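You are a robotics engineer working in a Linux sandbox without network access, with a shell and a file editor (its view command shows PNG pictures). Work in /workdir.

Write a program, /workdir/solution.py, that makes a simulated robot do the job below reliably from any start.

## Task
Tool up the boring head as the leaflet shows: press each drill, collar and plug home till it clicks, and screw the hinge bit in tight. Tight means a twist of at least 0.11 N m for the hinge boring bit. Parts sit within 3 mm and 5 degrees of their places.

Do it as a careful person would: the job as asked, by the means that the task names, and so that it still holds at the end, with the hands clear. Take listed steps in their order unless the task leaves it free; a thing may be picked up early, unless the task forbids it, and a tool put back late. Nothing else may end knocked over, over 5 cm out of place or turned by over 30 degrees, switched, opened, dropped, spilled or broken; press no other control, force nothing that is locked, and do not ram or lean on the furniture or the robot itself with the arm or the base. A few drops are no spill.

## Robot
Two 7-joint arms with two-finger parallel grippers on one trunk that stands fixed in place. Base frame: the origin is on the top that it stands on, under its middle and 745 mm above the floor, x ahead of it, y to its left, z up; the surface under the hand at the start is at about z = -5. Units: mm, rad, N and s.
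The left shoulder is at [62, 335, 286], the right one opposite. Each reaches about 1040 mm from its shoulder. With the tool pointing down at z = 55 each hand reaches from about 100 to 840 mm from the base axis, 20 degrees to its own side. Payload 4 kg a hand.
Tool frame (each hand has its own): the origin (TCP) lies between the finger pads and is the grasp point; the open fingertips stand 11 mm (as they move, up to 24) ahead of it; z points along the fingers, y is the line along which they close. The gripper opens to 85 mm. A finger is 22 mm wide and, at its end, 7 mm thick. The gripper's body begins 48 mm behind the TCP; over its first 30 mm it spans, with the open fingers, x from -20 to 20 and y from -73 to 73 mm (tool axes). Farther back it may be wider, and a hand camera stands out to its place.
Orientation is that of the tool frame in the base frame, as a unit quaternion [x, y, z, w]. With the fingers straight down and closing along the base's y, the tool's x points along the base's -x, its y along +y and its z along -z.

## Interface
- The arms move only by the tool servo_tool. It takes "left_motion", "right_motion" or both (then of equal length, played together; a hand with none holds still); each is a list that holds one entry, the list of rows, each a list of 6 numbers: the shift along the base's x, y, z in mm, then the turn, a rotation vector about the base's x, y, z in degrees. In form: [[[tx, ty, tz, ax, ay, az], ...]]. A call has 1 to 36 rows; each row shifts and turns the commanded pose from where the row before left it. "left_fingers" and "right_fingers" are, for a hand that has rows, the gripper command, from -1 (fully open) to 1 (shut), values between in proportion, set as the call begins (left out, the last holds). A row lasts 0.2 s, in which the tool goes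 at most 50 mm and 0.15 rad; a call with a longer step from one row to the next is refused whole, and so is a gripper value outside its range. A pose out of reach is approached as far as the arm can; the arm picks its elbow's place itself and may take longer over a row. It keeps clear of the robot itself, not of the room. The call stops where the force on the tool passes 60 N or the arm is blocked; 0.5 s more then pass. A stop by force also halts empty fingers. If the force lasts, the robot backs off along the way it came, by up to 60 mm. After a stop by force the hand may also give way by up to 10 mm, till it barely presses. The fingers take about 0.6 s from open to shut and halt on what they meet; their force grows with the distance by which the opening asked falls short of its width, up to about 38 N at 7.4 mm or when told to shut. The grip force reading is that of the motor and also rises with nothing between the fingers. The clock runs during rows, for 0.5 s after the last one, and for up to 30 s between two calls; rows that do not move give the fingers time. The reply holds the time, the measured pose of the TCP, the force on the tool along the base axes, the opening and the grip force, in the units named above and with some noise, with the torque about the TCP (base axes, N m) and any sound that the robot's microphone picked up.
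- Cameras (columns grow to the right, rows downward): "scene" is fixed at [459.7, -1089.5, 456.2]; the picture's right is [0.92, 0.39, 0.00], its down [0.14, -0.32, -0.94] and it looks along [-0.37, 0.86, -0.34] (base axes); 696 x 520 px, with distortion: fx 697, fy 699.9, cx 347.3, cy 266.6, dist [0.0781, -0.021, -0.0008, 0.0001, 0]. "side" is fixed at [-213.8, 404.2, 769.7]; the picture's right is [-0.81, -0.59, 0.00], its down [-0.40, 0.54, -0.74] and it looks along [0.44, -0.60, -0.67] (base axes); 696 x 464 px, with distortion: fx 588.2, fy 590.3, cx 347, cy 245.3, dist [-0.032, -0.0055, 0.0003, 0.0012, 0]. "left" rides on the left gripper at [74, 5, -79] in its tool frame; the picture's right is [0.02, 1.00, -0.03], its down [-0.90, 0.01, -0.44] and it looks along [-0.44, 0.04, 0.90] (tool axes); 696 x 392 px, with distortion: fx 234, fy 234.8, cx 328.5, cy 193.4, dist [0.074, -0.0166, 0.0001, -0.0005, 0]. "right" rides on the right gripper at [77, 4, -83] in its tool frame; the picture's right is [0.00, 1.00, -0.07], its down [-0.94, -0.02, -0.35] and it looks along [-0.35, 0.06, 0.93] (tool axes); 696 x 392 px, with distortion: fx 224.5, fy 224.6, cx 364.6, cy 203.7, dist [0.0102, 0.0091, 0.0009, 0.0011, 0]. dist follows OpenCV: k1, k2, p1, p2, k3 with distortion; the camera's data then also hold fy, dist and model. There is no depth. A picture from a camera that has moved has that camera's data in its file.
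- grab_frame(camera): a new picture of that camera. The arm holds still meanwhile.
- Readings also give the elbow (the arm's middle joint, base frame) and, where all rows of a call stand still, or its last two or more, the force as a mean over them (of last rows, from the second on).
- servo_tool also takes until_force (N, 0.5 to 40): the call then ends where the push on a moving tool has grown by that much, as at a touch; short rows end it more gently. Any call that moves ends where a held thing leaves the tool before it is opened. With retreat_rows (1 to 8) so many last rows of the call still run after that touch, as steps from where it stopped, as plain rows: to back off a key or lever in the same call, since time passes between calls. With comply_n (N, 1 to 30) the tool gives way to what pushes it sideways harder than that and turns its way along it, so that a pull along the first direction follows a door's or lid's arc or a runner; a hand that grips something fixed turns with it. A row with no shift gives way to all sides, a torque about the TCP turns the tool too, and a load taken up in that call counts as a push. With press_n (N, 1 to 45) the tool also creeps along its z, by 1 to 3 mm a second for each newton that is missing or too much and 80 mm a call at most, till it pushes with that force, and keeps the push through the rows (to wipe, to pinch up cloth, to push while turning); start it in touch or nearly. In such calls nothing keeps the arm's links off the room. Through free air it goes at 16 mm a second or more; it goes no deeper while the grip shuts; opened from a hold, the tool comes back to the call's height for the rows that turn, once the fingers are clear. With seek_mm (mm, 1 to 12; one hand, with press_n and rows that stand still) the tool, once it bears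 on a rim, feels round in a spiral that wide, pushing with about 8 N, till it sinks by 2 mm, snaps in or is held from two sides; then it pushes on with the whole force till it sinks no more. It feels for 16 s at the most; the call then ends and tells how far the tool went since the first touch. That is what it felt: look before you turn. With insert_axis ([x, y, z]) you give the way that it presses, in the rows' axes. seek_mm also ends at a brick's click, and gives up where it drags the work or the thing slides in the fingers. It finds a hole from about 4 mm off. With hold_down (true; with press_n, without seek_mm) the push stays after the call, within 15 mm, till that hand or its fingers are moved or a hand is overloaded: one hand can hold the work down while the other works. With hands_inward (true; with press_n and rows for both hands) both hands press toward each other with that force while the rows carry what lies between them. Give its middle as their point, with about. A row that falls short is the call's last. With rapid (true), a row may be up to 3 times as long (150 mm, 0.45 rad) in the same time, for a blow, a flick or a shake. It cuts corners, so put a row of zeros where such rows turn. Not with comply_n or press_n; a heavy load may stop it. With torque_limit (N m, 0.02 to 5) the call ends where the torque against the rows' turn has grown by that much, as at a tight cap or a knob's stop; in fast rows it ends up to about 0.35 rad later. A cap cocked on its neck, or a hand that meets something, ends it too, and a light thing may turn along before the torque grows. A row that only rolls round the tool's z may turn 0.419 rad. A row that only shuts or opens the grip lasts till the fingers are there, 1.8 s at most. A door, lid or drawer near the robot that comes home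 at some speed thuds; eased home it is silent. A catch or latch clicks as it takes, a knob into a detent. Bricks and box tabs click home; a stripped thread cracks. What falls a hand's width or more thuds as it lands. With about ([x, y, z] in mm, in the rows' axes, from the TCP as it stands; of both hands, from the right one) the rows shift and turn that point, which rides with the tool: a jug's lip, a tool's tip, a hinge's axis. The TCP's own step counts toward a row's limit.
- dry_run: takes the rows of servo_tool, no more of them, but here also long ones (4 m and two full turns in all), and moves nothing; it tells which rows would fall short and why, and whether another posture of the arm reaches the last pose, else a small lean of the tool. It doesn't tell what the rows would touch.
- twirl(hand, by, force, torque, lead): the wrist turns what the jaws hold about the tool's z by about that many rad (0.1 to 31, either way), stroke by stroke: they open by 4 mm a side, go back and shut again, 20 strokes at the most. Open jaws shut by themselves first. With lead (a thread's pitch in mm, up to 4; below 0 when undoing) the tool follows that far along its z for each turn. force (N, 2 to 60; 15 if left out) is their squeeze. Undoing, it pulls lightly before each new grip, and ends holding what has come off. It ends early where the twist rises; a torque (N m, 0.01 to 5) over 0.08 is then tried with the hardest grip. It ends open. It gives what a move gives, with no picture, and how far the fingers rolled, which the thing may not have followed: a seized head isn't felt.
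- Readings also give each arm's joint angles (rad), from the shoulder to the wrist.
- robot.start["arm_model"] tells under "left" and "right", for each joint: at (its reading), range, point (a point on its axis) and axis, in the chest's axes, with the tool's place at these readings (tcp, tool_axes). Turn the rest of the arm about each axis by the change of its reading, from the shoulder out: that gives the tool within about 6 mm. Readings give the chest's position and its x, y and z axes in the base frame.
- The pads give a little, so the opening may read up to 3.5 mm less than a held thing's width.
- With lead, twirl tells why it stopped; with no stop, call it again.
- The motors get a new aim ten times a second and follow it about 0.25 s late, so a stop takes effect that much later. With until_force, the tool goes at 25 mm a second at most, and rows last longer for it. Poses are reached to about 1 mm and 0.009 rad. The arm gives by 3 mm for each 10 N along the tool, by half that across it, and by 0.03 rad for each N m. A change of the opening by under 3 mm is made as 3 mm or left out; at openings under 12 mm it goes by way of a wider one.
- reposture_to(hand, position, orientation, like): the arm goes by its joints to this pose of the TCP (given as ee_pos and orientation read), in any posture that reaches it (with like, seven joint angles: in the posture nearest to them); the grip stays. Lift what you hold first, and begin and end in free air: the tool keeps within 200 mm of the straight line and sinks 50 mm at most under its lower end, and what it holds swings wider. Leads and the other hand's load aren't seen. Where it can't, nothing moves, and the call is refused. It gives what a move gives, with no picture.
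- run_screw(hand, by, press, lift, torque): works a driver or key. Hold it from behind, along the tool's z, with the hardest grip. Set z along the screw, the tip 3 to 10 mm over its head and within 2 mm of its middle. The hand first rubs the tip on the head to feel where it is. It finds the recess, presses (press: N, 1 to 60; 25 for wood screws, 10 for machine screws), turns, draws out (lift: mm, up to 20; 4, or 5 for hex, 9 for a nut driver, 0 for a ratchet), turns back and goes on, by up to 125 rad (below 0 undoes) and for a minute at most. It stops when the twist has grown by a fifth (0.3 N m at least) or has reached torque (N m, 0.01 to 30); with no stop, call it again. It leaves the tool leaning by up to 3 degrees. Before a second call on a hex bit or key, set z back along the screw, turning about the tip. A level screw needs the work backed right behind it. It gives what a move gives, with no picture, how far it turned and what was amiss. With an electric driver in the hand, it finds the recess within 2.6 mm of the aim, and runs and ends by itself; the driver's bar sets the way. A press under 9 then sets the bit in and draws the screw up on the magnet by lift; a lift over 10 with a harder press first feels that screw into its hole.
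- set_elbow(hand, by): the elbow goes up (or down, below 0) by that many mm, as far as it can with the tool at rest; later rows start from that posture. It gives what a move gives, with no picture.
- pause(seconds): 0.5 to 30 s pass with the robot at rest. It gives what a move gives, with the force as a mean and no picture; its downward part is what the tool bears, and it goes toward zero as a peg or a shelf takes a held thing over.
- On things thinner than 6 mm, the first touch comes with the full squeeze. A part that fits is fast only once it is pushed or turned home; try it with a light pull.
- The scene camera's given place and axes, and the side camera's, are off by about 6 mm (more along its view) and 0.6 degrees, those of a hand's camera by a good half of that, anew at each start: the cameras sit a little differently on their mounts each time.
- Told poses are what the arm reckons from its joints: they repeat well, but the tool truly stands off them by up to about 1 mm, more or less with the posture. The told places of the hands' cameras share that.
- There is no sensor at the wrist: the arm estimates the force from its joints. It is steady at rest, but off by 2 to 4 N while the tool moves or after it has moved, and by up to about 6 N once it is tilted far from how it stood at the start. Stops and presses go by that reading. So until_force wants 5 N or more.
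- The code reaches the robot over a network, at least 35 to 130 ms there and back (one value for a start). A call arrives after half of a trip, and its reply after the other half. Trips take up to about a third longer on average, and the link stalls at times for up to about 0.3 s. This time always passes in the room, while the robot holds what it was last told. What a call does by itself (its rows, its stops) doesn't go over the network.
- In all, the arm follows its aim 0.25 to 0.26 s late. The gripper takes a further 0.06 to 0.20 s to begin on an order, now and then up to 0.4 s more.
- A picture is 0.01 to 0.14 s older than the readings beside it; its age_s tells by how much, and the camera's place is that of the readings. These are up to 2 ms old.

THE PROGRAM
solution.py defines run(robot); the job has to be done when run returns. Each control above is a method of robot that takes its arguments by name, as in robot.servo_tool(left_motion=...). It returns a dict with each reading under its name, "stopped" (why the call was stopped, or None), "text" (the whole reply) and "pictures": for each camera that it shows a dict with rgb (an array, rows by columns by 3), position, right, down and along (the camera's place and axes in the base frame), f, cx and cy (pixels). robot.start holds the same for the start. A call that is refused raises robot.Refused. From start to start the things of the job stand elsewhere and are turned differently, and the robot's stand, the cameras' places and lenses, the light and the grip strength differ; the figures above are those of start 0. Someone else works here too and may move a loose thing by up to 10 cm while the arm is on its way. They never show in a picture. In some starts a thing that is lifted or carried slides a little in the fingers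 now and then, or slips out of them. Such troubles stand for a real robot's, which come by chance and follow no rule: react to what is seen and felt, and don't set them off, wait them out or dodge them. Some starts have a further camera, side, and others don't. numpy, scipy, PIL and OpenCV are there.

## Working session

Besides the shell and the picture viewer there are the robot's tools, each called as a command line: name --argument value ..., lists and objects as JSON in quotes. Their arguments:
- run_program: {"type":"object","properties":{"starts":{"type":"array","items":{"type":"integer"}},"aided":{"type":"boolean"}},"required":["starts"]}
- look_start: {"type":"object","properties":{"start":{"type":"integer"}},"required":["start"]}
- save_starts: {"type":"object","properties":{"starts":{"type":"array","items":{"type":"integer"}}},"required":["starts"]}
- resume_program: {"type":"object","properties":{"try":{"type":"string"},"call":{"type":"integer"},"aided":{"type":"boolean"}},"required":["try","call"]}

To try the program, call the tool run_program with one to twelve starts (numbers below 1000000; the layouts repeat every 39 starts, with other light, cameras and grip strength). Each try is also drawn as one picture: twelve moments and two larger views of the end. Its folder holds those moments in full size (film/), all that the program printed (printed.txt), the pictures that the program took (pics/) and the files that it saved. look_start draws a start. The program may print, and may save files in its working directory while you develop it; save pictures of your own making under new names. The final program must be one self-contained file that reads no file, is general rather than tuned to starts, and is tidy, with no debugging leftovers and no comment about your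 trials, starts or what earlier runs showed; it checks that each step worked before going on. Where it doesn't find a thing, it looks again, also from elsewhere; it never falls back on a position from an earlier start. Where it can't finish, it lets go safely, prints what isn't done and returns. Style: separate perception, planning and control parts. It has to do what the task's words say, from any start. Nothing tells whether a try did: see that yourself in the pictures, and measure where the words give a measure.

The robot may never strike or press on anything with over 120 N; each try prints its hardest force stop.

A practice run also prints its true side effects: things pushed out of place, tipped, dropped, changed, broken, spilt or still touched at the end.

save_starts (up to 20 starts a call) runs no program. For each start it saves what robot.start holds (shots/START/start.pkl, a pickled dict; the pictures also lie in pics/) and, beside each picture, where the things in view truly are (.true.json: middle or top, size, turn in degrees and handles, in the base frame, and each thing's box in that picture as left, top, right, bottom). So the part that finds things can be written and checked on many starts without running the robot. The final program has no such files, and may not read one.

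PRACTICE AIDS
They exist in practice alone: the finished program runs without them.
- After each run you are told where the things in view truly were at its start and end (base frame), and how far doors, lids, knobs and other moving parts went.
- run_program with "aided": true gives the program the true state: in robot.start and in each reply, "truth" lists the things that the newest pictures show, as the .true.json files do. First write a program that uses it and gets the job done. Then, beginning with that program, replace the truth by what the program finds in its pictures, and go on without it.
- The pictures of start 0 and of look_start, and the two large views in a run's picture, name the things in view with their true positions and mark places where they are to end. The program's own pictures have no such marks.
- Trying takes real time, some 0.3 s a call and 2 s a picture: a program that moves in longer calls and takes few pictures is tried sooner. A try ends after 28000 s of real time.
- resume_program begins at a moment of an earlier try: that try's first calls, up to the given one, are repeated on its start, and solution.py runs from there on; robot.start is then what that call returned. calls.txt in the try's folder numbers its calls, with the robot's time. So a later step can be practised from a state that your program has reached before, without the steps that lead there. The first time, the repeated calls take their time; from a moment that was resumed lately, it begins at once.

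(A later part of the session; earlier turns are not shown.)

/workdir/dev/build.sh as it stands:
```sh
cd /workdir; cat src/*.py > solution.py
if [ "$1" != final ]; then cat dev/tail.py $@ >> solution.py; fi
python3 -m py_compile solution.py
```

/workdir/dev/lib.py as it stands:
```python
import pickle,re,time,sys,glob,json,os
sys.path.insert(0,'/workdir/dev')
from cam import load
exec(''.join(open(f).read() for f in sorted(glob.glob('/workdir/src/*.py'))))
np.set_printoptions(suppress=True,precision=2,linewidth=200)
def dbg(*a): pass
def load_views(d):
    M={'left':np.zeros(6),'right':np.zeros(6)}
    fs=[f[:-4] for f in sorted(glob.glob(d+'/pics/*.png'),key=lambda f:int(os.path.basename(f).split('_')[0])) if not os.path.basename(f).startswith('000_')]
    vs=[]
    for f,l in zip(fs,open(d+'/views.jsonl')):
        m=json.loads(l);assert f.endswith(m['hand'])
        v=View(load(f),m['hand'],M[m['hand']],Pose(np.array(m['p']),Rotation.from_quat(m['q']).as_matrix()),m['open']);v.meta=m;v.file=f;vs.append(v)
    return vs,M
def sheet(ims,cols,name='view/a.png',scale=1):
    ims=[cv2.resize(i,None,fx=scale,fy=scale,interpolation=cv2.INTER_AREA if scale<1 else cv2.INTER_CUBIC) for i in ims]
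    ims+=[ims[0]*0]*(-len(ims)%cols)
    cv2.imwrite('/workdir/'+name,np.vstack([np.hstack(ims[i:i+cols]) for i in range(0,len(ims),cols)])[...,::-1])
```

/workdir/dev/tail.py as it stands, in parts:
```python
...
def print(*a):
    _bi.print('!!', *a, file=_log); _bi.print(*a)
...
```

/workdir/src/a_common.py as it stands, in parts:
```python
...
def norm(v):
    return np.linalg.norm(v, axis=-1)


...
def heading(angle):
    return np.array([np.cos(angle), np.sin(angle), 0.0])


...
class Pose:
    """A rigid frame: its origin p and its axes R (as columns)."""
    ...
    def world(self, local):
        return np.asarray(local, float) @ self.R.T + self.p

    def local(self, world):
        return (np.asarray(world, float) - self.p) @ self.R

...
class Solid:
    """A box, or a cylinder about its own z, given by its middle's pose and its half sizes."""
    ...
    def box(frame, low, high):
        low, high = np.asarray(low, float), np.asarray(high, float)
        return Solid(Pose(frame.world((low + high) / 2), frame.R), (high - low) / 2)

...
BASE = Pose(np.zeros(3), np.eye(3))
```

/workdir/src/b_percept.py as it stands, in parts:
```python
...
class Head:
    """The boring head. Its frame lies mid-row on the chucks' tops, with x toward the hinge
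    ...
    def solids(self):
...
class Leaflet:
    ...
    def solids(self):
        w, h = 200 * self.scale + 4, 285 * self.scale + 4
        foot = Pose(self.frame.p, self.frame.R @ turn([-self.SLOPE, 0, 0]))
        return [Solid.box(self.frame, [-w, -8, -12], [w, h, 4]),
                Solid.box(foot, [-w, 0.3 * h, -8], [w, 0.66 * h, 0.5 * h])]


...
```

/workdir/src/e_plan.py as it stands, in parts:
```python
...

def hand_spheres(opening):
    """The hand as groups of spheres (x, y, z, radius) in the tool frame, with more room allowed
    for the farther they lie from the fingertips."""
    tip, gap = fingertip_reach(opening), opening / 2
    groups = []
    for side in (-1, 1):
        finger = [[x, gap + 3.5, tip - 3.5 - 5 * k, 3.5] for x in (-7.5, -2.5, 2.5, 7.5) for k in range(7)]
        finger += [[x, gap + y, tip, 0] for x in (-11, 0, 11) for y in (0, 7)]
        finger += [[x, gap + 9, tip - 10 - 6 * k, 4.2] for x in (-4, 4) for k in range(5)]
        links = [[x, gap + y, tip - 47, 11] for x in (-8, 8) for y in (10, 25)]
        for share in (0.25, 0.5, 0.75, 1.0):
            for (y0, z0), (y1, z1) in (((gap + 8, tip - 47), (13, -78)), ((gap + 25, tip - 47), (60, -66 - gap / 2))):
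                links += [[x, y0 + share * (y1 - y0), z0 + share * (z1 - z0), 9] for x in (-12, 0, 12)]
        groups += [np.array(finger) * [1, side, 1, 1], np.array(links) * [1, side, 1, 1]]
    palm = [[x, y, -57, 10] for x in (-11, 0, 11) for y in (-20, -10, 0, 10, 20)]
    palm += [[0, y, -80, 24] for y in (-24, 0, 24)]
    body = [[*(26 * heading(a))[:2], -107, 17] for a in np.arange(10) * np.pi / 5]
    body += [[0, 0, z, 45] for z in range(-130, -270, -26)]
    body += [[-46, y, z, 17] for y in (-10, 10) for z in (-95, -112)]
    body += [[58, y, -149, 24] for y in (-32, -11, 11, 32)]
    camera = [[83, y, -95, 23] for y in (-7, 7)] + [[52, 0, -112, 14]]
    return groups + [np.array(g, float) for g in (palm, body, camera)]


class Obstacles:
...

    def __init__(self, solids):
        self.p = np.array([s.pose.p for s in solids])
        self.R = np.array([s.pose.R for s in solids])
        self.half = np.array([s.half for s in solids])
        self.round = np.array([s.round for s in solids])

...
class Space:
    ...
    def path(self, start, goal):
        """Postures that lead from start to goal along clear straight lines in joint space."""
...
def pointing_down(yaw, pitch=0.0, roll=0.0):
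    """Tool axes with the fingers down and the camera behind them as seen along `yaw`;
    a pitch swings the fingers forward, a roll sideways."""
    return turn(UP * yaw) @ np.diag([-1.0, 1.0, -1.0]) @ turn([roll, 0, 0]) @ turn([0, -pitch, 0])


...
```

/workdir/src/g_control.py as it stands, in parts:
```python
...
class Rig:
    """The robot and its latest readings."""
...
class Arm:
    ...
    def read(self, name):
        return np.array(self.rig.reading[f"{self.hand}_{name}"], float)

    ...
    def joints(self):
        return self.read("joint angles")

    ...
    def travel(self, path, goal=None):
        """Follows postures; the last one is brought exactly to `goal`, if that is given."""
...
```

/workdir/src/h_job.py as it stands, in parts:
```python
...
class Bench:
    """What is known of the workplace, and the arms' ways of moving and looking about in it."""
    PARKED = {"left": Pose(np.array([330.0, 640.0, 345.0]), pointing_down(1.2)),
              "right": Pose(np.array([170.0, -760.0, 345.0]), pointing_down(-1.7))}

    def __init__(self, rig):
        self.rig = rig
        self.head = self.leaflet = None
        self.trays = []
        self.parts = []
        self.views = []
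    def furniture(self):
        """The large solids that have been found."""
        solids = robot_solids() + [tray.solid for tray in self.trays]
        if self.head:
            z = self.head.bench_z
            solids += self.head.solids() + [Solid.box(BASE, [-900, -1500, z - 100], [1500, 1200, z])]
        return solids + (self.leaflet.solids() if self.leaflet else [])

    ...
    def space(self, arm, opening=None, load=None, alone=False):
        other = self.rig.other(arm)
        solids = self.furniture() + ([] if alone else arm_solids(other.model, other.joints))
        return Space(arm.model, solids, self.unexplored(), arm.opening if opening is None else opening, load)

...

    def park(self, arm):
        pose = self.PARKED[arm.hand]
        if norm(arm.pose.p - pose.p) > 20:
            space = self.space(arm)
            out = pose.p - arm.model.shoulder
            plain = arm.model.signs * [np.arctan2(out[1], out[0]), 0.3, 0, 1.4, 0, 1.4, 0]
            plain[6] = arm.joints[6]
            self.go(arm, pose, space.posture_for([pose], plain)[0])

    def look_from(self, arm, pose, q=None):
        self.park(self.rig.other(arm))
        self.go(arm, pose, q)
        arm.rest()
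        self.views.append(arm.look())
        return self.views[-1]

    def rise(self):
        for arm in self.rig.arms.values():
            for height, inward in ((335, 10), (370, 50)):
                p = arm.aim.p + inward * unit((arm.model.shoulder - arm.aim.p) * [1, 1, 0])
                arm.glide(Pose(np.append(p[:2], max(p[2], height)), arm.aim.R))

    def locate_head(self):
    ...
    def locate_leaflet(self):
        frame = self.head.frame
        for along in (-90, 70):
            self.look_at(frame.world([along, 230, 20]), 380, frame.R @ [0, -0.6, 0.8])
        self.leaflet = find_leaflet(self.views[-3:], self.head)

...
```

View /workdir/view/a.png

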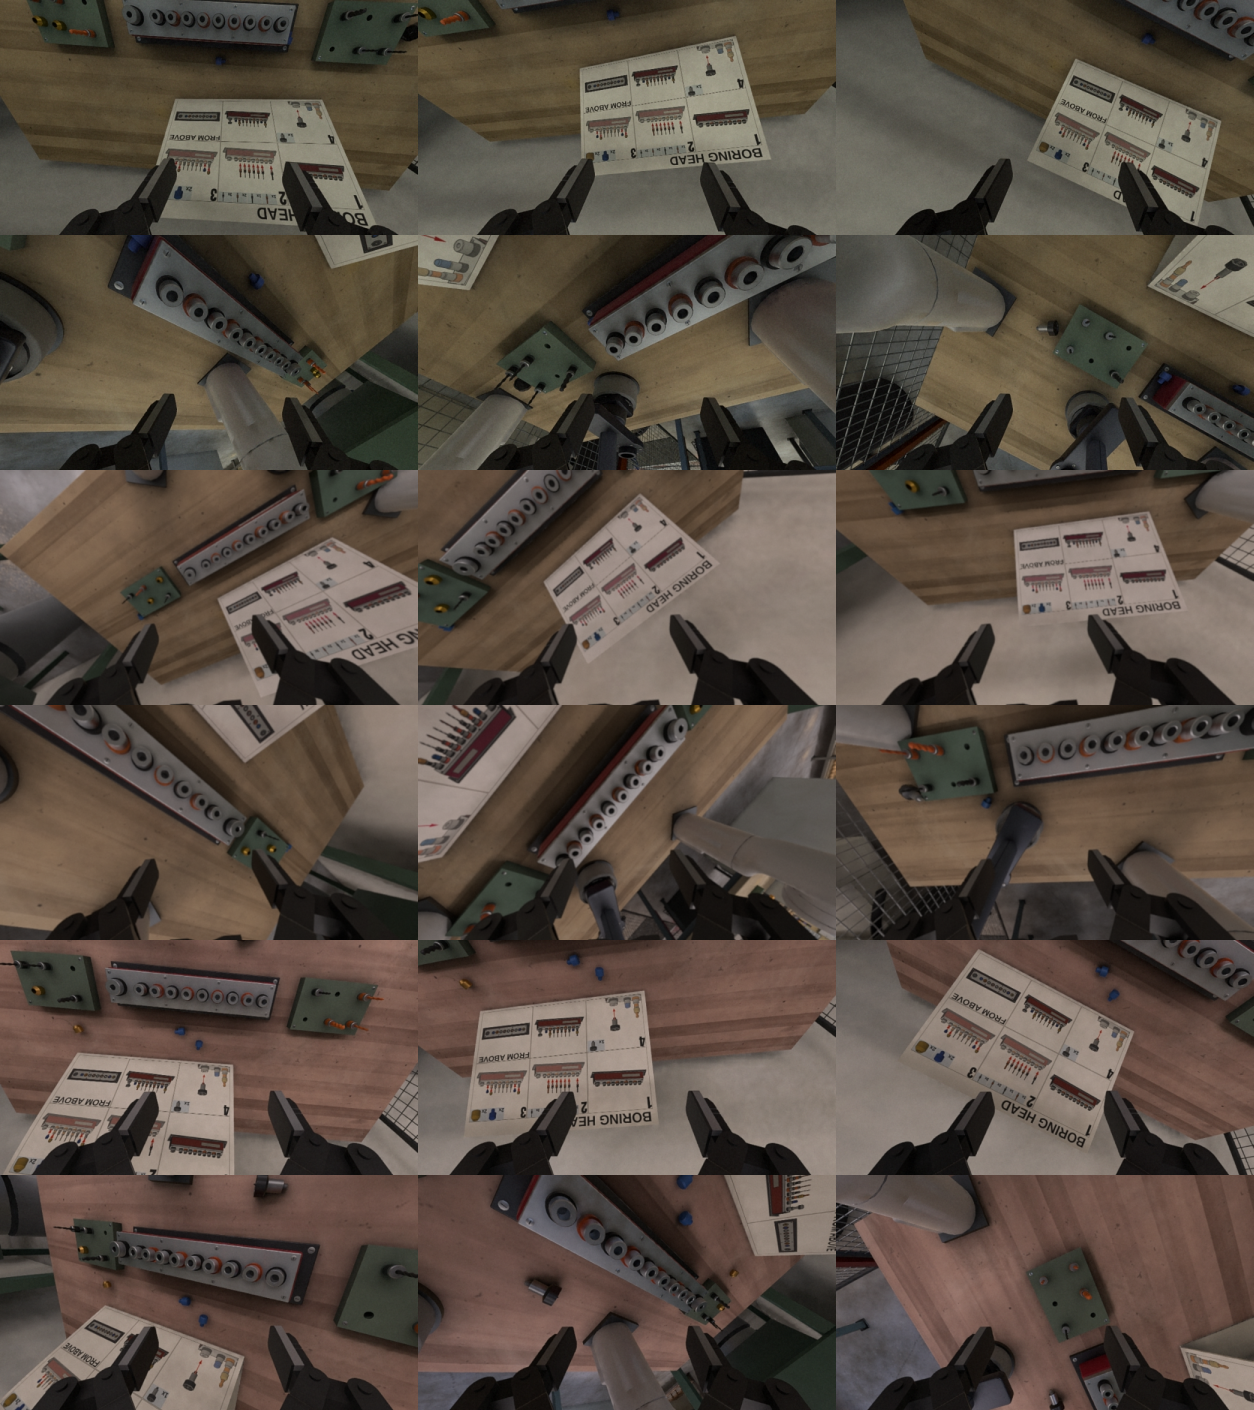

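```bash
cd /workdir; python3 - <<'E'
s=open('src/h_job.py').read()
a=s.index("    PARKED =");b=s.index("    def __init__")
s=s[:a]+"\n"+s[b:]
a=s.index("    def park(");b=s.index("    def look_from")
s=s[:a]+'''    def park(self, arm):
        """Folds an arm upright, with its hand on the side away from the other arm."""
        bearing = -1.4 if arm.hand == "right" else self.head.yaw + np.pi / 2 + 0.2
        while arm.hand == "left" and self.head.frame.local(arm.model.shoulder + 270 * heading(bearing))[0] > -620:
            bearing += 0.05
        q = arm.model.signs * [bearing, -0.1, 0, 1.75, 0, 1.5, 0]
        q[6] = np.clip(arm.joints[6], -2.0, 2.0)
        if norm(arm.joints - q) > 0.3:
            arm.travel(self.space(arm).path(arm.joints, q))

'''+s[b:]
s=s.replace("""            z = self.head.bench_z
            solids += self.head.solids() + [Solid.box(BASE, [-900, -1500, z - 100], [1500, 1200, z])]
""","""            solids += self.head.solids() + room_solids(self.head)
""")
open('src/h_job.py','w').write(s)
s=open('src/e_plan.py').read()
s=s.replace("def hand_spheres",'''def room_solids(head):
    """The bench that the head is bolted to, the wall behind it, and what stands at its ends."""
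    top = -Head.HEIGHT * head.scale
    return [Solid.box(head.frame, low, high) for low, high in (
        ([-1200, -900, top - 200], [1200, 900, top]), ([-1200, 470, -300], [1200, 900, 1500]),
        ([-1200, -900, -300], [-785, 900, 1500]), ([760, -900, -300], [1200, 900, 1500]))]


def hand_spheres''')
open('src/e_plan.py','w').write(s)
E
cat > dev/x_room.py <<'E'
def run(robot):
    rig = Rig(robot); bench = Bench(rig); bench.rise(); bench.locate_head(); bench.locate_leaflet()
    arm=rig.arms['right']; f=bench.head.frame
    for (u,v,z),yaw in (((520,60,300),0),((560,-200,330),0.2),((500,-330,300),-0.7),((250,-560,330),-1.4)):
        try: bench.look_from(arm,Pose(f.world([u,v,z]),pointing_down(bench.head.yaw+yaw,1.3)))
        except Setback as e: print(e)
    bench.park(arm)
E
python3 dev/fake0.py $(seq 0 38) | grep -v "^\[" | grep -v "^[0-9]"| tr '\n' ';' | cut -c1-1500; sh dev/build.sh dev/x_room.py
```

```text
(no output)
```

run_program --starts '[5]' --aided true

```text
start 5: the program ran to its end; ended at 93 s after 46 calls; force stops 0; side effects: none; picture: runs/009_start5/film.png
truly, at the start (base frame, mm): thin black drill middle [244.0, -557.0, 36.0], turned -85.0 degrees; thin orange drill middle [185.0, 144.0, 36.0], turned -85.0 degrees; thin black drill middle [248.0, -610.0, 36.0], turned -85.0 degrees; thin orange drill middle [246.0, 149.0, 36.0], turned -85.0 degrees; thin black drill middle [194.0, 38.0, 36.0], turned -85.0 degrees; thick black drill middle [301.0, -498.0, 36.0], turned -85.0 degrees; thick orange drill middle [251.0, 96.0, 36.0], turned -85.0 degrees; countersink collar middle [387.0, -530.0, 0.0], turned -65.0 degrees; countersink collar middle [299.0, -589.0, 25.0], turned -2.0 degrees; blanking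 plug middle [346.0, -259.0, 0.0], turned -75.0 degrees; blanking plug middle [375.0, -204.0, 0.0], turned -3.0 degrees; hinge boring bit middle [110.0, -133.0, 3.0], turned 136.0 degrees; boring head leaflet middle [544.0, -312.0, 134.0], turned -84.0 degrees
truly, at the end (base frame, mm): thin black drill middle [244.0, -557.0, 36.0], turned -85.0 degrees; thin orange drill middle [185.0, 144.0, 36.0], turned -85.0 degrees; thin black drill middle [248.0, -610.0, 36.0], turned -85.0 degrees; thin orange drill middle [246.0, 149.0, 36.0], turned -85.0 degrees; thin black drill middle [194.0, 38.0, 36.0], turned -85.0 degrees; thick black drill middle [301.0, -498.0, 36.0], turned -85.0 degrees; thick orange drill middle [251.0, 96.0, 36.0], turned -85.0 degrees; countersink collar middle [387.0, -530.0, 0.0], turned -65.0 degrees; countersink collar middle [299.0, -589.0, 25.0], turned -2.0 degrees; blanking plug middle [346.0, -259.0, 0.0], turned -75.0 degrees; blanking plug middle [375.0, -204.0, 0.0], turned -3.0 degrees; hinge boring bit middle [110.0, -133.0, 3.0], turned 136.0 degrees
```

```bash
cd /workdir; cat > dev/t.py <<'E'
exec(open('dev/lib.py').read())
vs,M=load_views(sorted(glob.glob('runs/*'))[-1])
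sheet([v.rgb for v in vs[3:]],2)
E
python3 dev/t.py
```

```text
(no output)
```

View /workdir/view/a.png

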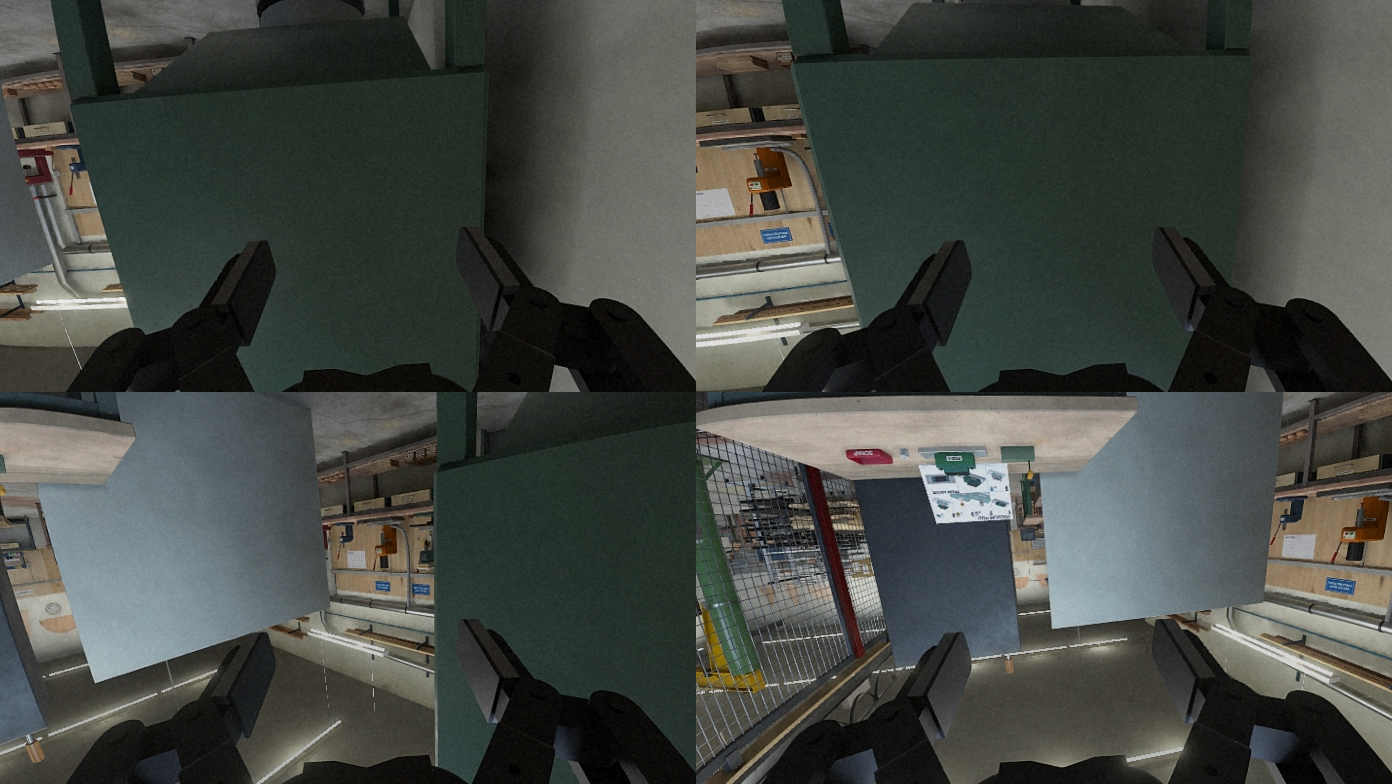

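```bash
cd /workdir && ls -la . src dev runs && wc -l src/*.py dev/*.py && cat src/a_common.py src/b_percept.py
```

```text
.:
total 88
drwxr-xr-x 10 agent agent  4096 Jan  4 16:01 .
drwxr-xr-x 22 root  root   4096 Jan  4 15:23 ..
drwxr-xr-x  2 agent agent  4096 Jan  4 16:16 __pycache__
drwxr-xr-x  2 agent agent  4096 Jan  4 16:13 dev
drwxr-xr-x  2 agent agent  4096 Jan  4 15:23 pics
drwxr-xr-x 12 agent agent  4096 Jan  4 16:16 runs
drwxr-xr-x 53 agent agent  4096 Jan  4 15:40 shots
-rw-r--r--  1 agent agent 46490 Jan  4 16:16 solution.py
drwxr-xr-x  2 agent agent  4096 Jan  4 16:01 src
drwxr-xr-x  3 agent agent  4096 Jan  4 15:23 start0
drwxr-xr-x  2 agent agent  4096 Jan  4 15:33 view

dev:
total 7256
drwxr-xr-x  2 agent agent    4096 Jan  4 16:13 .
drwxr-xr-x 10 agent agent    4096 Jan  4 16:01 ..
-rw-r--r--  1 agent agent    1281 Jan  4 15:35 base0.py
-rw-r--r--  1 agent agent     139 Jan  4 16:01 build.sh
-rw-r--r--  1 agent agent    2211 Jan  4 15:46 cam.py
-rw-r--r--  1 agent agent    2125 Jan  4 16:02 fake0.py
-rw-r--r--  1 agent agent     847 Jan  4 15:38 leaf0.py
-rw-r--r--  1 agent agent    1070 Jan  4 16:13 lib.py
-rw-r--r--  1 agent agent 7370520 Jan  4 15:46 s2.pkl
-rw-r--r--  1 agent agent     610 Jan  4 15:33 summ.py
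-rw-r--r--  1 agent agent     622 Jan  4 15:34 summ2.py
-rw-r--r--  1 agent agent    1162 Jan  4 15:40 summ3.py
-rw-r--r--  1 agent agent     114 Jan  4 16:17 t.py
-rw-r--r--  1 agent agent    2193 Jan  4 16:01 tail.py
-rw-r--r--  1 agent agent     423 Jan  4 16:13 x_room.py

runs:
total 48
drwxr-xr-x 12 agent agent 4096 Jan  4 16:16 .
drwxr-xr-x 10 agent agent 4096 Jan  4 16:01 ..
drwxr-xr-x  4 agent agent 4096 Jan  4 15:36 003_start2
drwxr-xr-x  4 agent agent 4096 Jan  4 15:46 005_start2
drwxr-xr-x  4 agent agent 4096 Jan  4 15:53 006_start2
drwxr-xr-x  4 agent agent 4096 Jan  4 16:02 007_start1
drwxr-xr-x  4 agent agent 4096 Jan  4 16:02 007_start4
drwxr-xr-x  4 agent agent 4096 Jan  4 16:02 007_start5
drwxr-xr-x  4 agent agent 4096 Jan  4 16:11 008_start1
drwxr-xr-x  4 agent agent 4096 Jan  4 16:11 008_start4
drwxr-xr-x  4 agent agent 4096 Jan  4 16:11 008_start5
drwxr-xr-x  4 agent agent 4096 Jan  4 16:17 009_start5

src:
total 60
drwxr-xr-x  2 agent agent  4096 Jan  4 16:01 .
drwxr-xr-x 10 agent agent  4096 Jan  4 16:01 ..
-rw-r--r--  1 agent agent  3295 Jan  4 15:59 a_common.py
-rw-r--r--  1 agent agent 14504 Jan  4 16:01 b_percept.py
-rw-r--r--  1 agent agent  4585 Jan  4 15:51 d_kin.py
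-rw-r--r--  1 agent agent 10333 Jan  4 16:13 e_plan.py
-rw-r--r--  1 agent agent  3640 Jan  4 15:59 g_control.py
-rw-r--r--  1 agent agent  7517 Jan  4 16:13 h_job.py
  109 src/a_common.py
  301 src/b_percept.py
   94 src/d_kin.py
  207 src/e_plan.py
   89 src/g_control.py
  151 src/h_job.py
   26 dev/base0.py
   40 dev/cam.py
   37 dev/fake0.py
   19 dev/leaf0.py
   18 dev/lib.py
    7 dev/summ.py
   12 dev/summ2.py
   16 dev/summ3.py
    3 dev/t.py
   32 dev/tail.py
    7 dev/x_room.py
 1168 total
"""Tools up a boring head: drills, blanking plugs, countersink collars and a hinge bit.

Units are mm, rad, N and s; everything is in the robot's base frame unless said otherwise.
The file has four parts: perception, planning, control, and the job that ties them together.
"""
import copy
from dataclasses import dataclass, field

import cv2
import numpy as np
from scipy import ndimage
from scipy.optimize import least_squares
from scipy.spatial.transform import Rotation

UP = np.array([0.0, 0.0, 1.0])


class Setback(Exception):
    """A step did not work out; the job may look again and retry."""


def unit(v):
    v = np.asarray(v, float)
    return v / np.maximum(np.linalg.norm(v, axis=-1, keepdims=True), 1e-12)


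def norm(v):
    return np.linalg.norm(v, axis=-1)


def turn(rotvec):
    return Rotation.from_rotvec(rotvec).as_matrix()


def rotvec_of(matrix):
    return Rotation.from_matrix(matrix).as_rotvec()


def heading(angle):
    return np.array([np.cos(angle), np.sin(angle), 0.0])


def angle_between(a, b):
    return float(np.arccos(np.clip(unit(a) @ unit(b), -1.0, 1.0)))


def swing(a, b):
    """The shortest rotation that takes direction a to direction b."""
    return turn(unit(np.cross(a, b)) * angle_between(a, b))


def axes_about(z):
    """Some right-handed axes (as columns) whose third is z."""
    x = unit(np.cross([0.0, 1.0, 0.0] if abs(z[2]) > 0.7 else UP, z))
    return np.column_stack([x, np.cross(z, x), z])


@dataclass
class Pose:
    """A rigid frame: its origin p and its axes R (as columns)."""
    p: np.ndarray
    R: np.ndarray

    def world(self, local):
        return np.asarray(local, float) @ self.R.T + self.p

    def local(self, world):
        return (np.asarray(world, float) - self.p) @ self.R

    def shifted(self, by):
        return Pose(self.p + by, self.R)

    def turned(self, rotation, about):
        return Pose(about + rotation @ (self.p - about), rotation @ self.R)


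@dataclass
class Solid:
    """A box, or a cylinder about its own z, given by its middle's pose and its half sizes."""
    pose: Pose
    half: np.ndarray
    round: bool = False

    @staticmethod
    def box(frame, low, high):
        low, high = np.asarray(low, float), np.asarray(high, float)
        return Solid(Pose(frame.world((low + high) / 2), frame.R), (high - low) / 2)

    @staticmethod
    def rod(a, b, radius):
        a, b = np.asarray(a, float), np.asarray(b, float)
        half = np.array([radius, radius, norm(b - a) / 2])
        return Solid(Pose((a + b) / 2, axes_about(unit(b - a))), half, True)

    def entry(self, origin, rays):
        """At what multiple of each ray from the origin it enters the solid (inf if it misses)."""
        o, d = self.pose.local(origin), rays @ self.pose.R + 1e-12
        ends = np.stack([(-self.half - o) / d, (self.half - o) / d])
        near, far = ends.min(axis=0).max(axis=-1), ends.max(axis=0).min(axis=-1)
        if self.round:
            a, b = (d[..., :2] ** 2).sum(-1), d[..., :2] @ o[:2]
            root = np.sqrt(np.maximum(b * b - a * (o[:2] @ o[:2] - self.half[0] ** 2), 0))
            near, far = np.maximum(near, (-b - root) / a), np.minimum(far, (root - b) / a)
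        return np.where((near < far) & (near > 0), near, np.inf)


BASE = Pose(np.zeros(3), np.eye(3))


# ======================================================================================
# Perception
# ======================================================================================

class View:
    """A hand camera's picture. `mount` is the estimated error of that camera's seat on its hand
    (a shift in mm and a turn in mrad, in camera axes); all views of one camera share it."""

    def __init__(self, picture, hand, mount, tool, opening):
        self.hand, self.mount, self.tool, self.opening = hand, mount, tool, opening
        self.rgb = np.ascontiguousarray(picture["rgb"])
        axes = np.column_stack([picture["right"], picture["down"], picture["along"]])
        self.told = Pose(np.array(picture["position"], float), Rotation.from_matrix(axes).as_matrix())
        self.focal = np.array([picture["f"], picture.get("fy", picture["f"])], float)
        self.centre = np.array([picture["cx"], picture["cy"]], float)
        self.dist = np.array(picture.get("dist", np.zeros(5)), float)
        self.size = np.array(self.rgb.shape[1::-1])
        self._pose = None, None

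    def mounted(self, mount):
        return Pose(self.told.world(mount[:3]), self.told.R @ turn(mount[3:] / 1000))

    @property
    def pose(self):
        if self._pose[0] != self.mount.tobytes():
            self._pose = self.mount.tobytes(), self.mounted(self.mount)
        return self._pose[1]

    def _distort(self, xy):
        k1, k2, p1, p2, k3 = self.dist
        x, y = xy[..., 0], xy[..., 1]
        r2 = np.minimum(x * x + y * y, 4.0)
        gain = 1 + r2 * (k1 + r2 * (k2 + r2 * k3))
        return np.stack([x * gain + 2 * p1 * x * y + p2 * (r2 + 2 * x * x),
                         y * gain + 2 * p2 * x * y + p1 * (r2 + 2 * y * y)], axis=-1)

    def project(self, points, pose=None):
        c = (pose or self.pose).local(points)
        xy = np.clip(c[..., :2] / np.maximum(c[..., 2:], 1e-3), -5, 5)
        return self._distort(xy) * self.focal + self.centre

    def rays(self, pixels):
        """Unit directions of the lines of sight through pixels."""
        seen = (np.asarray(pixels, float) - self.centre) / self.focal
        xy = seen.copy()
        for _ in range(12):
            xy += 0.8 * (seen - self._distort(xy))
        return unit(np.concatenate([xy, np.ones_like(xy[..., :1])], axis=-1)) @ self.pose.R.T

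    def on_level(self, pixels, z):
        rays = self.rays(pixels)
        return self.pose.p + rays * (z - self.pose.p[2]) / np.minimum(rays[..., 2:], -1e-3)

    def sample(self, points, image=None):
        """The picture's values (or those of an image made from it) at points in space."""
        image = self.rgb.astype(np.float32) if image is None else image
        pixels = self.project(points).astype(np.float32)
        flat = pixels.reshape(-1, 2)
        padded = np.resize(flat, (len(flat) // 512 + 1, 512, 2))
        values = cv2.remap(image, padded, None, cv2.INTER_LINEAR, borderMode=cv2.BORDER_REPLICATE)
        values = values.reshape(-1, *image.shape[2:])[:len(flat)]
        return values.reshape(pixels.shape[:-1] + image.shape[2:])

    def own_fingers(self):
        tip, gap = fingertip_reach(self.opening), self.opening / 2
        solids = [Solid.box(self.tool, [-21, -75, -100], [21, 75, -47])]
        for side in (-1, 1):
            for x, inner, outer, back, front in ((11.5, -0.3, 8, 38, -0.5), (9, 7, 14, 38, 5),
                                                 (20, 0, 35, 75, 37), (20, -gap / 2, 35, 75, 52)):
                y = sorted([side * (gap + inner), side * (gap + outer)])
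                solids.append(Solid.box(self.tool, [-x, y[0], tip - back], [x, y[1], tip - front]))
        return solids

    def sees(self, points, solids=(), border=3):
        """Which points are in the picture, and hidden neither by the fingers nor by solids."""
        pixels = self.project(points)
        seen = ((pixels > border) & (pixels < self.size - 1 - border)).all(axis=-1)
        rays = (points - self.pose.p)[seen]
        free = np.ones(len(rays), bool)
        for solid in [*self.own_fingers(), *solids]:
            to_middle = solid.pose.p - self.pose.p
            near = norm(np.cross(rays, to_middle)) < norm(solid.half) * norm(rays)
            free[near] &= solid.entry(self.pose.p, rays[near]) >= 1
        seen[seen] = free
        return seen


def grid(xs, ys, z=0.0):
    x, y = np.meshgrid(xs, ys)
    return np.stack([x, y, np.full(x.shape, float(z))], axis=-1)


def peaks(score, least, apart):
    """Rows and columns of the local maxima of a map, best first."""
    found = np.argwhere((score >= ndimage.maximum_filter(score, apart)) & (score > least))
    return found[np.argsort(-score[tuple(found.T)])]


def fine_peak(score):
    """Column and row of a map's maximum, between the cells, and its value."""
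    row, column = np.add(np.unravel_index(score[1:-1, 1:-1].argmax(), np.subtract(score.shape, 2)), 1)

    def offset(a, b, c):
        return float(np.clip((c - a) / max(4 * b - 2 * a - 2 * c, 1e-9), -1, 1))
    place = [column + offset(*score[row, column - 1:column + 2]),
             row + offset(*score[row - 1:row + 2, column])]
    return np.array(place), float(score[row, column])


@dataclass
class Head:
    """The boring head. Its frame lies mid-row on the chucks' tops, with x toward the hinge
    spindle; `scale` is the size of the whole kit against the drawing."""
    frame: Pose
    scale: float

    SOCKETS = np.array([[32.0 * i - 154, 0, 0] for i in range(9)] + [[154.0, 0, 0]])
    HEIGHT = 92.0

    @staticmethod
    def from_vector(x):
        return Head(Pose(np.array(x[:3]), turn(UP * x[3])), float(x[4]))

    def vector(self):
        return np.array([*self.frame.p, self.yaw, self.scale])

    @property
    def yaw(self):
        return float(np.arctan2(self.frame.R[1, 0], self.frame.R[0, 0]))

    @property
    def sockets(self):
        return self.frame.world(self.SOCKETS * self.scale)

    @property
    def bench_z(self):
        return self.frame.p[2] - self.HEIGHT * self.scale

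    def solids(self):
        s = self.scale
        solids = [Solid.box(self.frame, np.multiply([-199, -49, -92], s), np.multiply([199, 49, -86], s)),
                  Solid.box(self.frame, np.multiply([-177, -35, -86], s), np.multiply([177, 35, -24], s))]
        for socket, radius in zip(self.sockets, [11] * 9 + [15]):
            solids.append(Solid.rod(socket - 24 * s * UP, socket, radius * s))
        return solids


def find_head(view, bench_z):
    """A rough head from one view: the row of ten dark holes in light rims. None if not seen."""
    step = 1.5
    level = bench_z + 0.96 * Head.HEIGHT
    reach = np.arange(-450, 450, step)
    points = grid(view.pose.p[0] + reach, view.pose.p[1] + reach, level)
    shade = np.log(view.sample(points).min(axis=-1) + 15)
    pits = cv2.GaussianBlur(shade, (0, 0), 5.0 / step) - cv2.GaussianBlur(shade, (0, 0), 2.6 / step)
    pits[~view.sees(points)] = -1
    cells = peaks(pits, 0.03, 9)[:120]
    a, b = (cells[i.ravel()] for i in np.indices((len(cells), len(cells))))
    keep = np.abs(norm(b - a) * step / 128 - 0.96) < 0.13
    a, b = a[keep], b[keep]
    best, row = 0.04, None
    for first in range(5 if len(a) else 0):
        share = (Head.SOCKETS[:, 0] - Head.SOCKETS[first, 0]) / 128
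        share = np.concatenate([share, share[:9] + 0.07, share[:9] - 0.07])
        at = a[:, None] + share[:, None] * (b - a)[:, None]
        value = ndimage.map_coordinates(pits, at.transpose(2, 0, 1), order=1, cval=-1)
        score = np.sort(value[:, :10], axis=1)[:, :5].mean(axis=1) - np.maximum(value[:, 10:], 0).mean(axis=1)
        if score.max() > best:
            best, row = score.max(), at[score.argmax(), :10]
    if row is None:
        return None
    first, last = points[0, 0] + np.column_stack([row[[0, -1], ::-1] * step, [0, 0]])
    along = last - first
    return Head.from_vector([*(first + last) / 2, np.arctan2(along[1], along[0]), norm(along) / 308])


def find_hole(view, guess, radius, search, least=0.7):
    """The middle of a dark round hole that lies level near `guess`, or None."""
    step = 0.25
    n, m = int(1.75 * radius / step), int(search / step)
    span = np.arange(-n - m, n + m + 1) * step
    shade = view.sample(guess + grid(span, span)).mean(axis=-1)
    distance = norm(grid(span[m:-m], span[m:-m]))
    pixel = norm(guess - view.pose.p) / view.focal[0]
    pattern = np.tanh((distance - radius) / pixel).astype(np.float32)
    mask = ((distance < 1.75 * radius) & (distance > radius - 4 * pixel)).astype(np.float32)
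    score = cv2.matchTemplate(shade, pattern, cv2.TM_CCOEFF_NORMED, mask=mask)
    place, quality = fine_peak(np.nan_to_num(score, posinf=0, neginf=0))
    if quality < least or np.abs(place - m).max() > m - 1:
        return None
    return guess + np.append((place - m) * step, 0)


def sight_sockets(view, head, search):
    """The numbers and pixels of the empty sockets that a view shows clearly."""
    sockets = head.sockets
    rims = sockets[:, None] + 11 * np.array([heading(a) for a in np.arange(6) * np.pi / 3])
    clear = view.sees(rims).all(axis=1) & (unit(view.pose.p - sockets)[:, 2] > 0.55)
    found = {i: find_hole(view, sockets[i], 5.4 * head.scale, search) for i in np.flatnonzero(clear)}
    numbers = [i for i, place in found.items() if place is not None]
    return np.array(numbers, int), view.project(np.reshape([found[i] for i in numbers], (-1, 3)))


def calibrate(views, head, mounts):
    """Fits the head and both cameras' seats to the sockets seen from many sides. Writes the
    seats into `mounts`; gives the head and the remaining error in pixels."""
    hands = list(mounts)
    error = np.inf
    for search in (14, 5, 3):
        sightings = [(view, *sight_sockets(view, head, search)) for view in views]
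        sightings = [s for s in sightings if len(s[1]) >= 3]
        if not sightings:
            break

        def misses(x):
            sockets = Head.from_vector(x).sockets
            seats = dict(zip(hands, x[5:17].reshape(2, 6)))
            return np.concatenate([
                (view.project(sockets[numbers] + sway, view.mounted(seats[view.hand])) - pixels).ravel()
                for (view, numbers, pixels), sway in zip(sightings, x[17:].reshape(-1, 3))])

        def residuals(x):
            return np.concatenate([misses(x) / 0.25, x[5:17] / np.tile([4, 4, 4, 8, 8, 8], 2), x[17:] / 0.3])

        start = np.concatenate([head.vector(), *mounts.values(), np.zeros(3 * len(sightings))])
        x = least_squares(residuals, start, loss="soft_l1", f_scale=2.0, x_scale="jac").x
        head, error = Head.from_vector(x), float(np.median(np.abs(misses(x))))
        for hand, seat in zip(hands, x[5:17].reshape(2, 6)):
            mounts[hand][:] = seat
    return head, error


@dataclass
class Leaflet:
    """The leaflet on its easel. Its frame lies mid-way along the lower edge, with x to the reader's
    right and y up the sheet; the sheet measures 400 by 285 times `scale`."""
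    frame: Pose
    scale: float

    SLOPE = np.radians(60)
    DRAWINGS = ((-183, -73, 178, 206, 1.0), (-54, 54, 149, 175, 0.5), (73, 182, 154, 180, 0.5),
                (-54, 54, 44, 73, 1.0), (70, 186, 46, 75, 0.9), (-140, -119, 68, 88, 0.8),
                (-190, -10, 260, 280, 0.5), (68, 186, 115, 129, 0.45))

    @staticmethod
    def at(x, bench_z):
        axes = turn(UP * x[2]) @ turn([Leaflet.SLOPE, 0, 0])
        return Leaflet(Pose(np.array([x[0], x[1], bench_z + 6]), axes), float(x[3]))

    def solids(self):
        w, h = 200 * self.scale + 4, 285 * self.scale + 4
        foot = Pose(self.frame.p, self.frame.R @ turn([-self.SLOPE, 0, 0]))
        return [Solid.box(self.frame, [-w, -8, -12], [w, h, 4]),
                Solid.box(foot, [-w, 0.3 * h, -8], [w, 0.66 * h, 0.5 * h])]


def find_leaflet(views, head):
    """Fits the sheet, with its dark drawings, to the views. None if it is not there."""
    pattern = np.full((405, 520), 0.45, np.float32)
    pattern[60:345, 60:460] = 1
    for left, right, low, high, dark in Leaflet.DRAWINGS:
        pattern[60 + low:60 + high, 260 + left:260 + right] = 1 - dark
    shades, masks = [], []
    for view in views:
        pixels = grid(np.arange(0, view.size[0], 4), np.arange(0, view.size[1], 4))[..., :2]
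        mask = view.sees(view.pose.p + 200 * view.rays(pixels)).astype(np.float32)
        masks.append(cv2.erode(cv2.resize(mask, tuple(view.size)), np.ones((13, 13))))
        shades.append(np.log(view.rgb.min(axis=-1).astype(np.float32) + 25))

    def scorer(blur, step):
        spots = grid(np.arange(-230, 231, step), np.arange(-30, 280, step)).reshape(-1, 3)
        expected = cv2.GaussianBlur(pattern, (0, 0), blur)[60 + spots[:, 1].astype(int), 260 + spots[:, 0].astype(int)]
        images = [np.dstack([cv2.GaussianBlur(s * m, (0, 0), blur * 0.6)
                             / (cv2.GaussianBlur(m, (0, 0), blur * 0.6) + 1e-4), m]) for s, m in zip(shades, masks)]

        def score(xs):
            points = np.array([Leaflet.at(x, head.bench_z).frame.world(spots * x[3]) for x in xs])
            total = weights = 0
            for view, image in zip(views, images):
                value, weight = np.moveaxis(view.sample(points, image), -1, 0)
                share = weight.mean(axis=1)
                weight = weight / (weight.sum(axis=1, keepdims=True) + 1e-6)
                a, b = (v - (weight * v).sum(axis=1, keepdims=True) for v in (value, expected))
                spread = np.sqrt((weight * a * a).sum(axis=1) * (weight * b * b).sum(axis=1) + 1e-5)
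                total, weights = total + share * (weight * a * b).sum(axis=1) / spread, weights + share
            return total / (weights + 0.1)
        return score

    xs = np.array([[*head.frame.world([u, v, 0])[:2], head.yaw + yaw, 1.07] for u in range(-240, 241, 20)
                   for v in range(60, 300, 14) for yaw in np.radians(range(-28, 29, 7))])
    rng = np.random.default_rng(0)
    for blur, step, keep in ((12, 14, 40), (7, 9, 12), (4, 7, 6), (2, 6, 4)):
        score = scorer(blur, step)
        for _ in range(5):
            values = np.concatenate([score(part) for part in np.array_split(xs, len(xs) // 200 + 1)])
            best = xs[np.argsort(-values)[:keep]]
            tries = np.repeat(best, 120 // keep, axis=0)
            xs = np.vstack([best, tries + rng.normal(size=tries.shape) * blur * [0.6, 0.6, 0.004, 0.003]])
    return Leaflet.at(xs[0], head.bench_z) if values.max() > 0.5 else None
```

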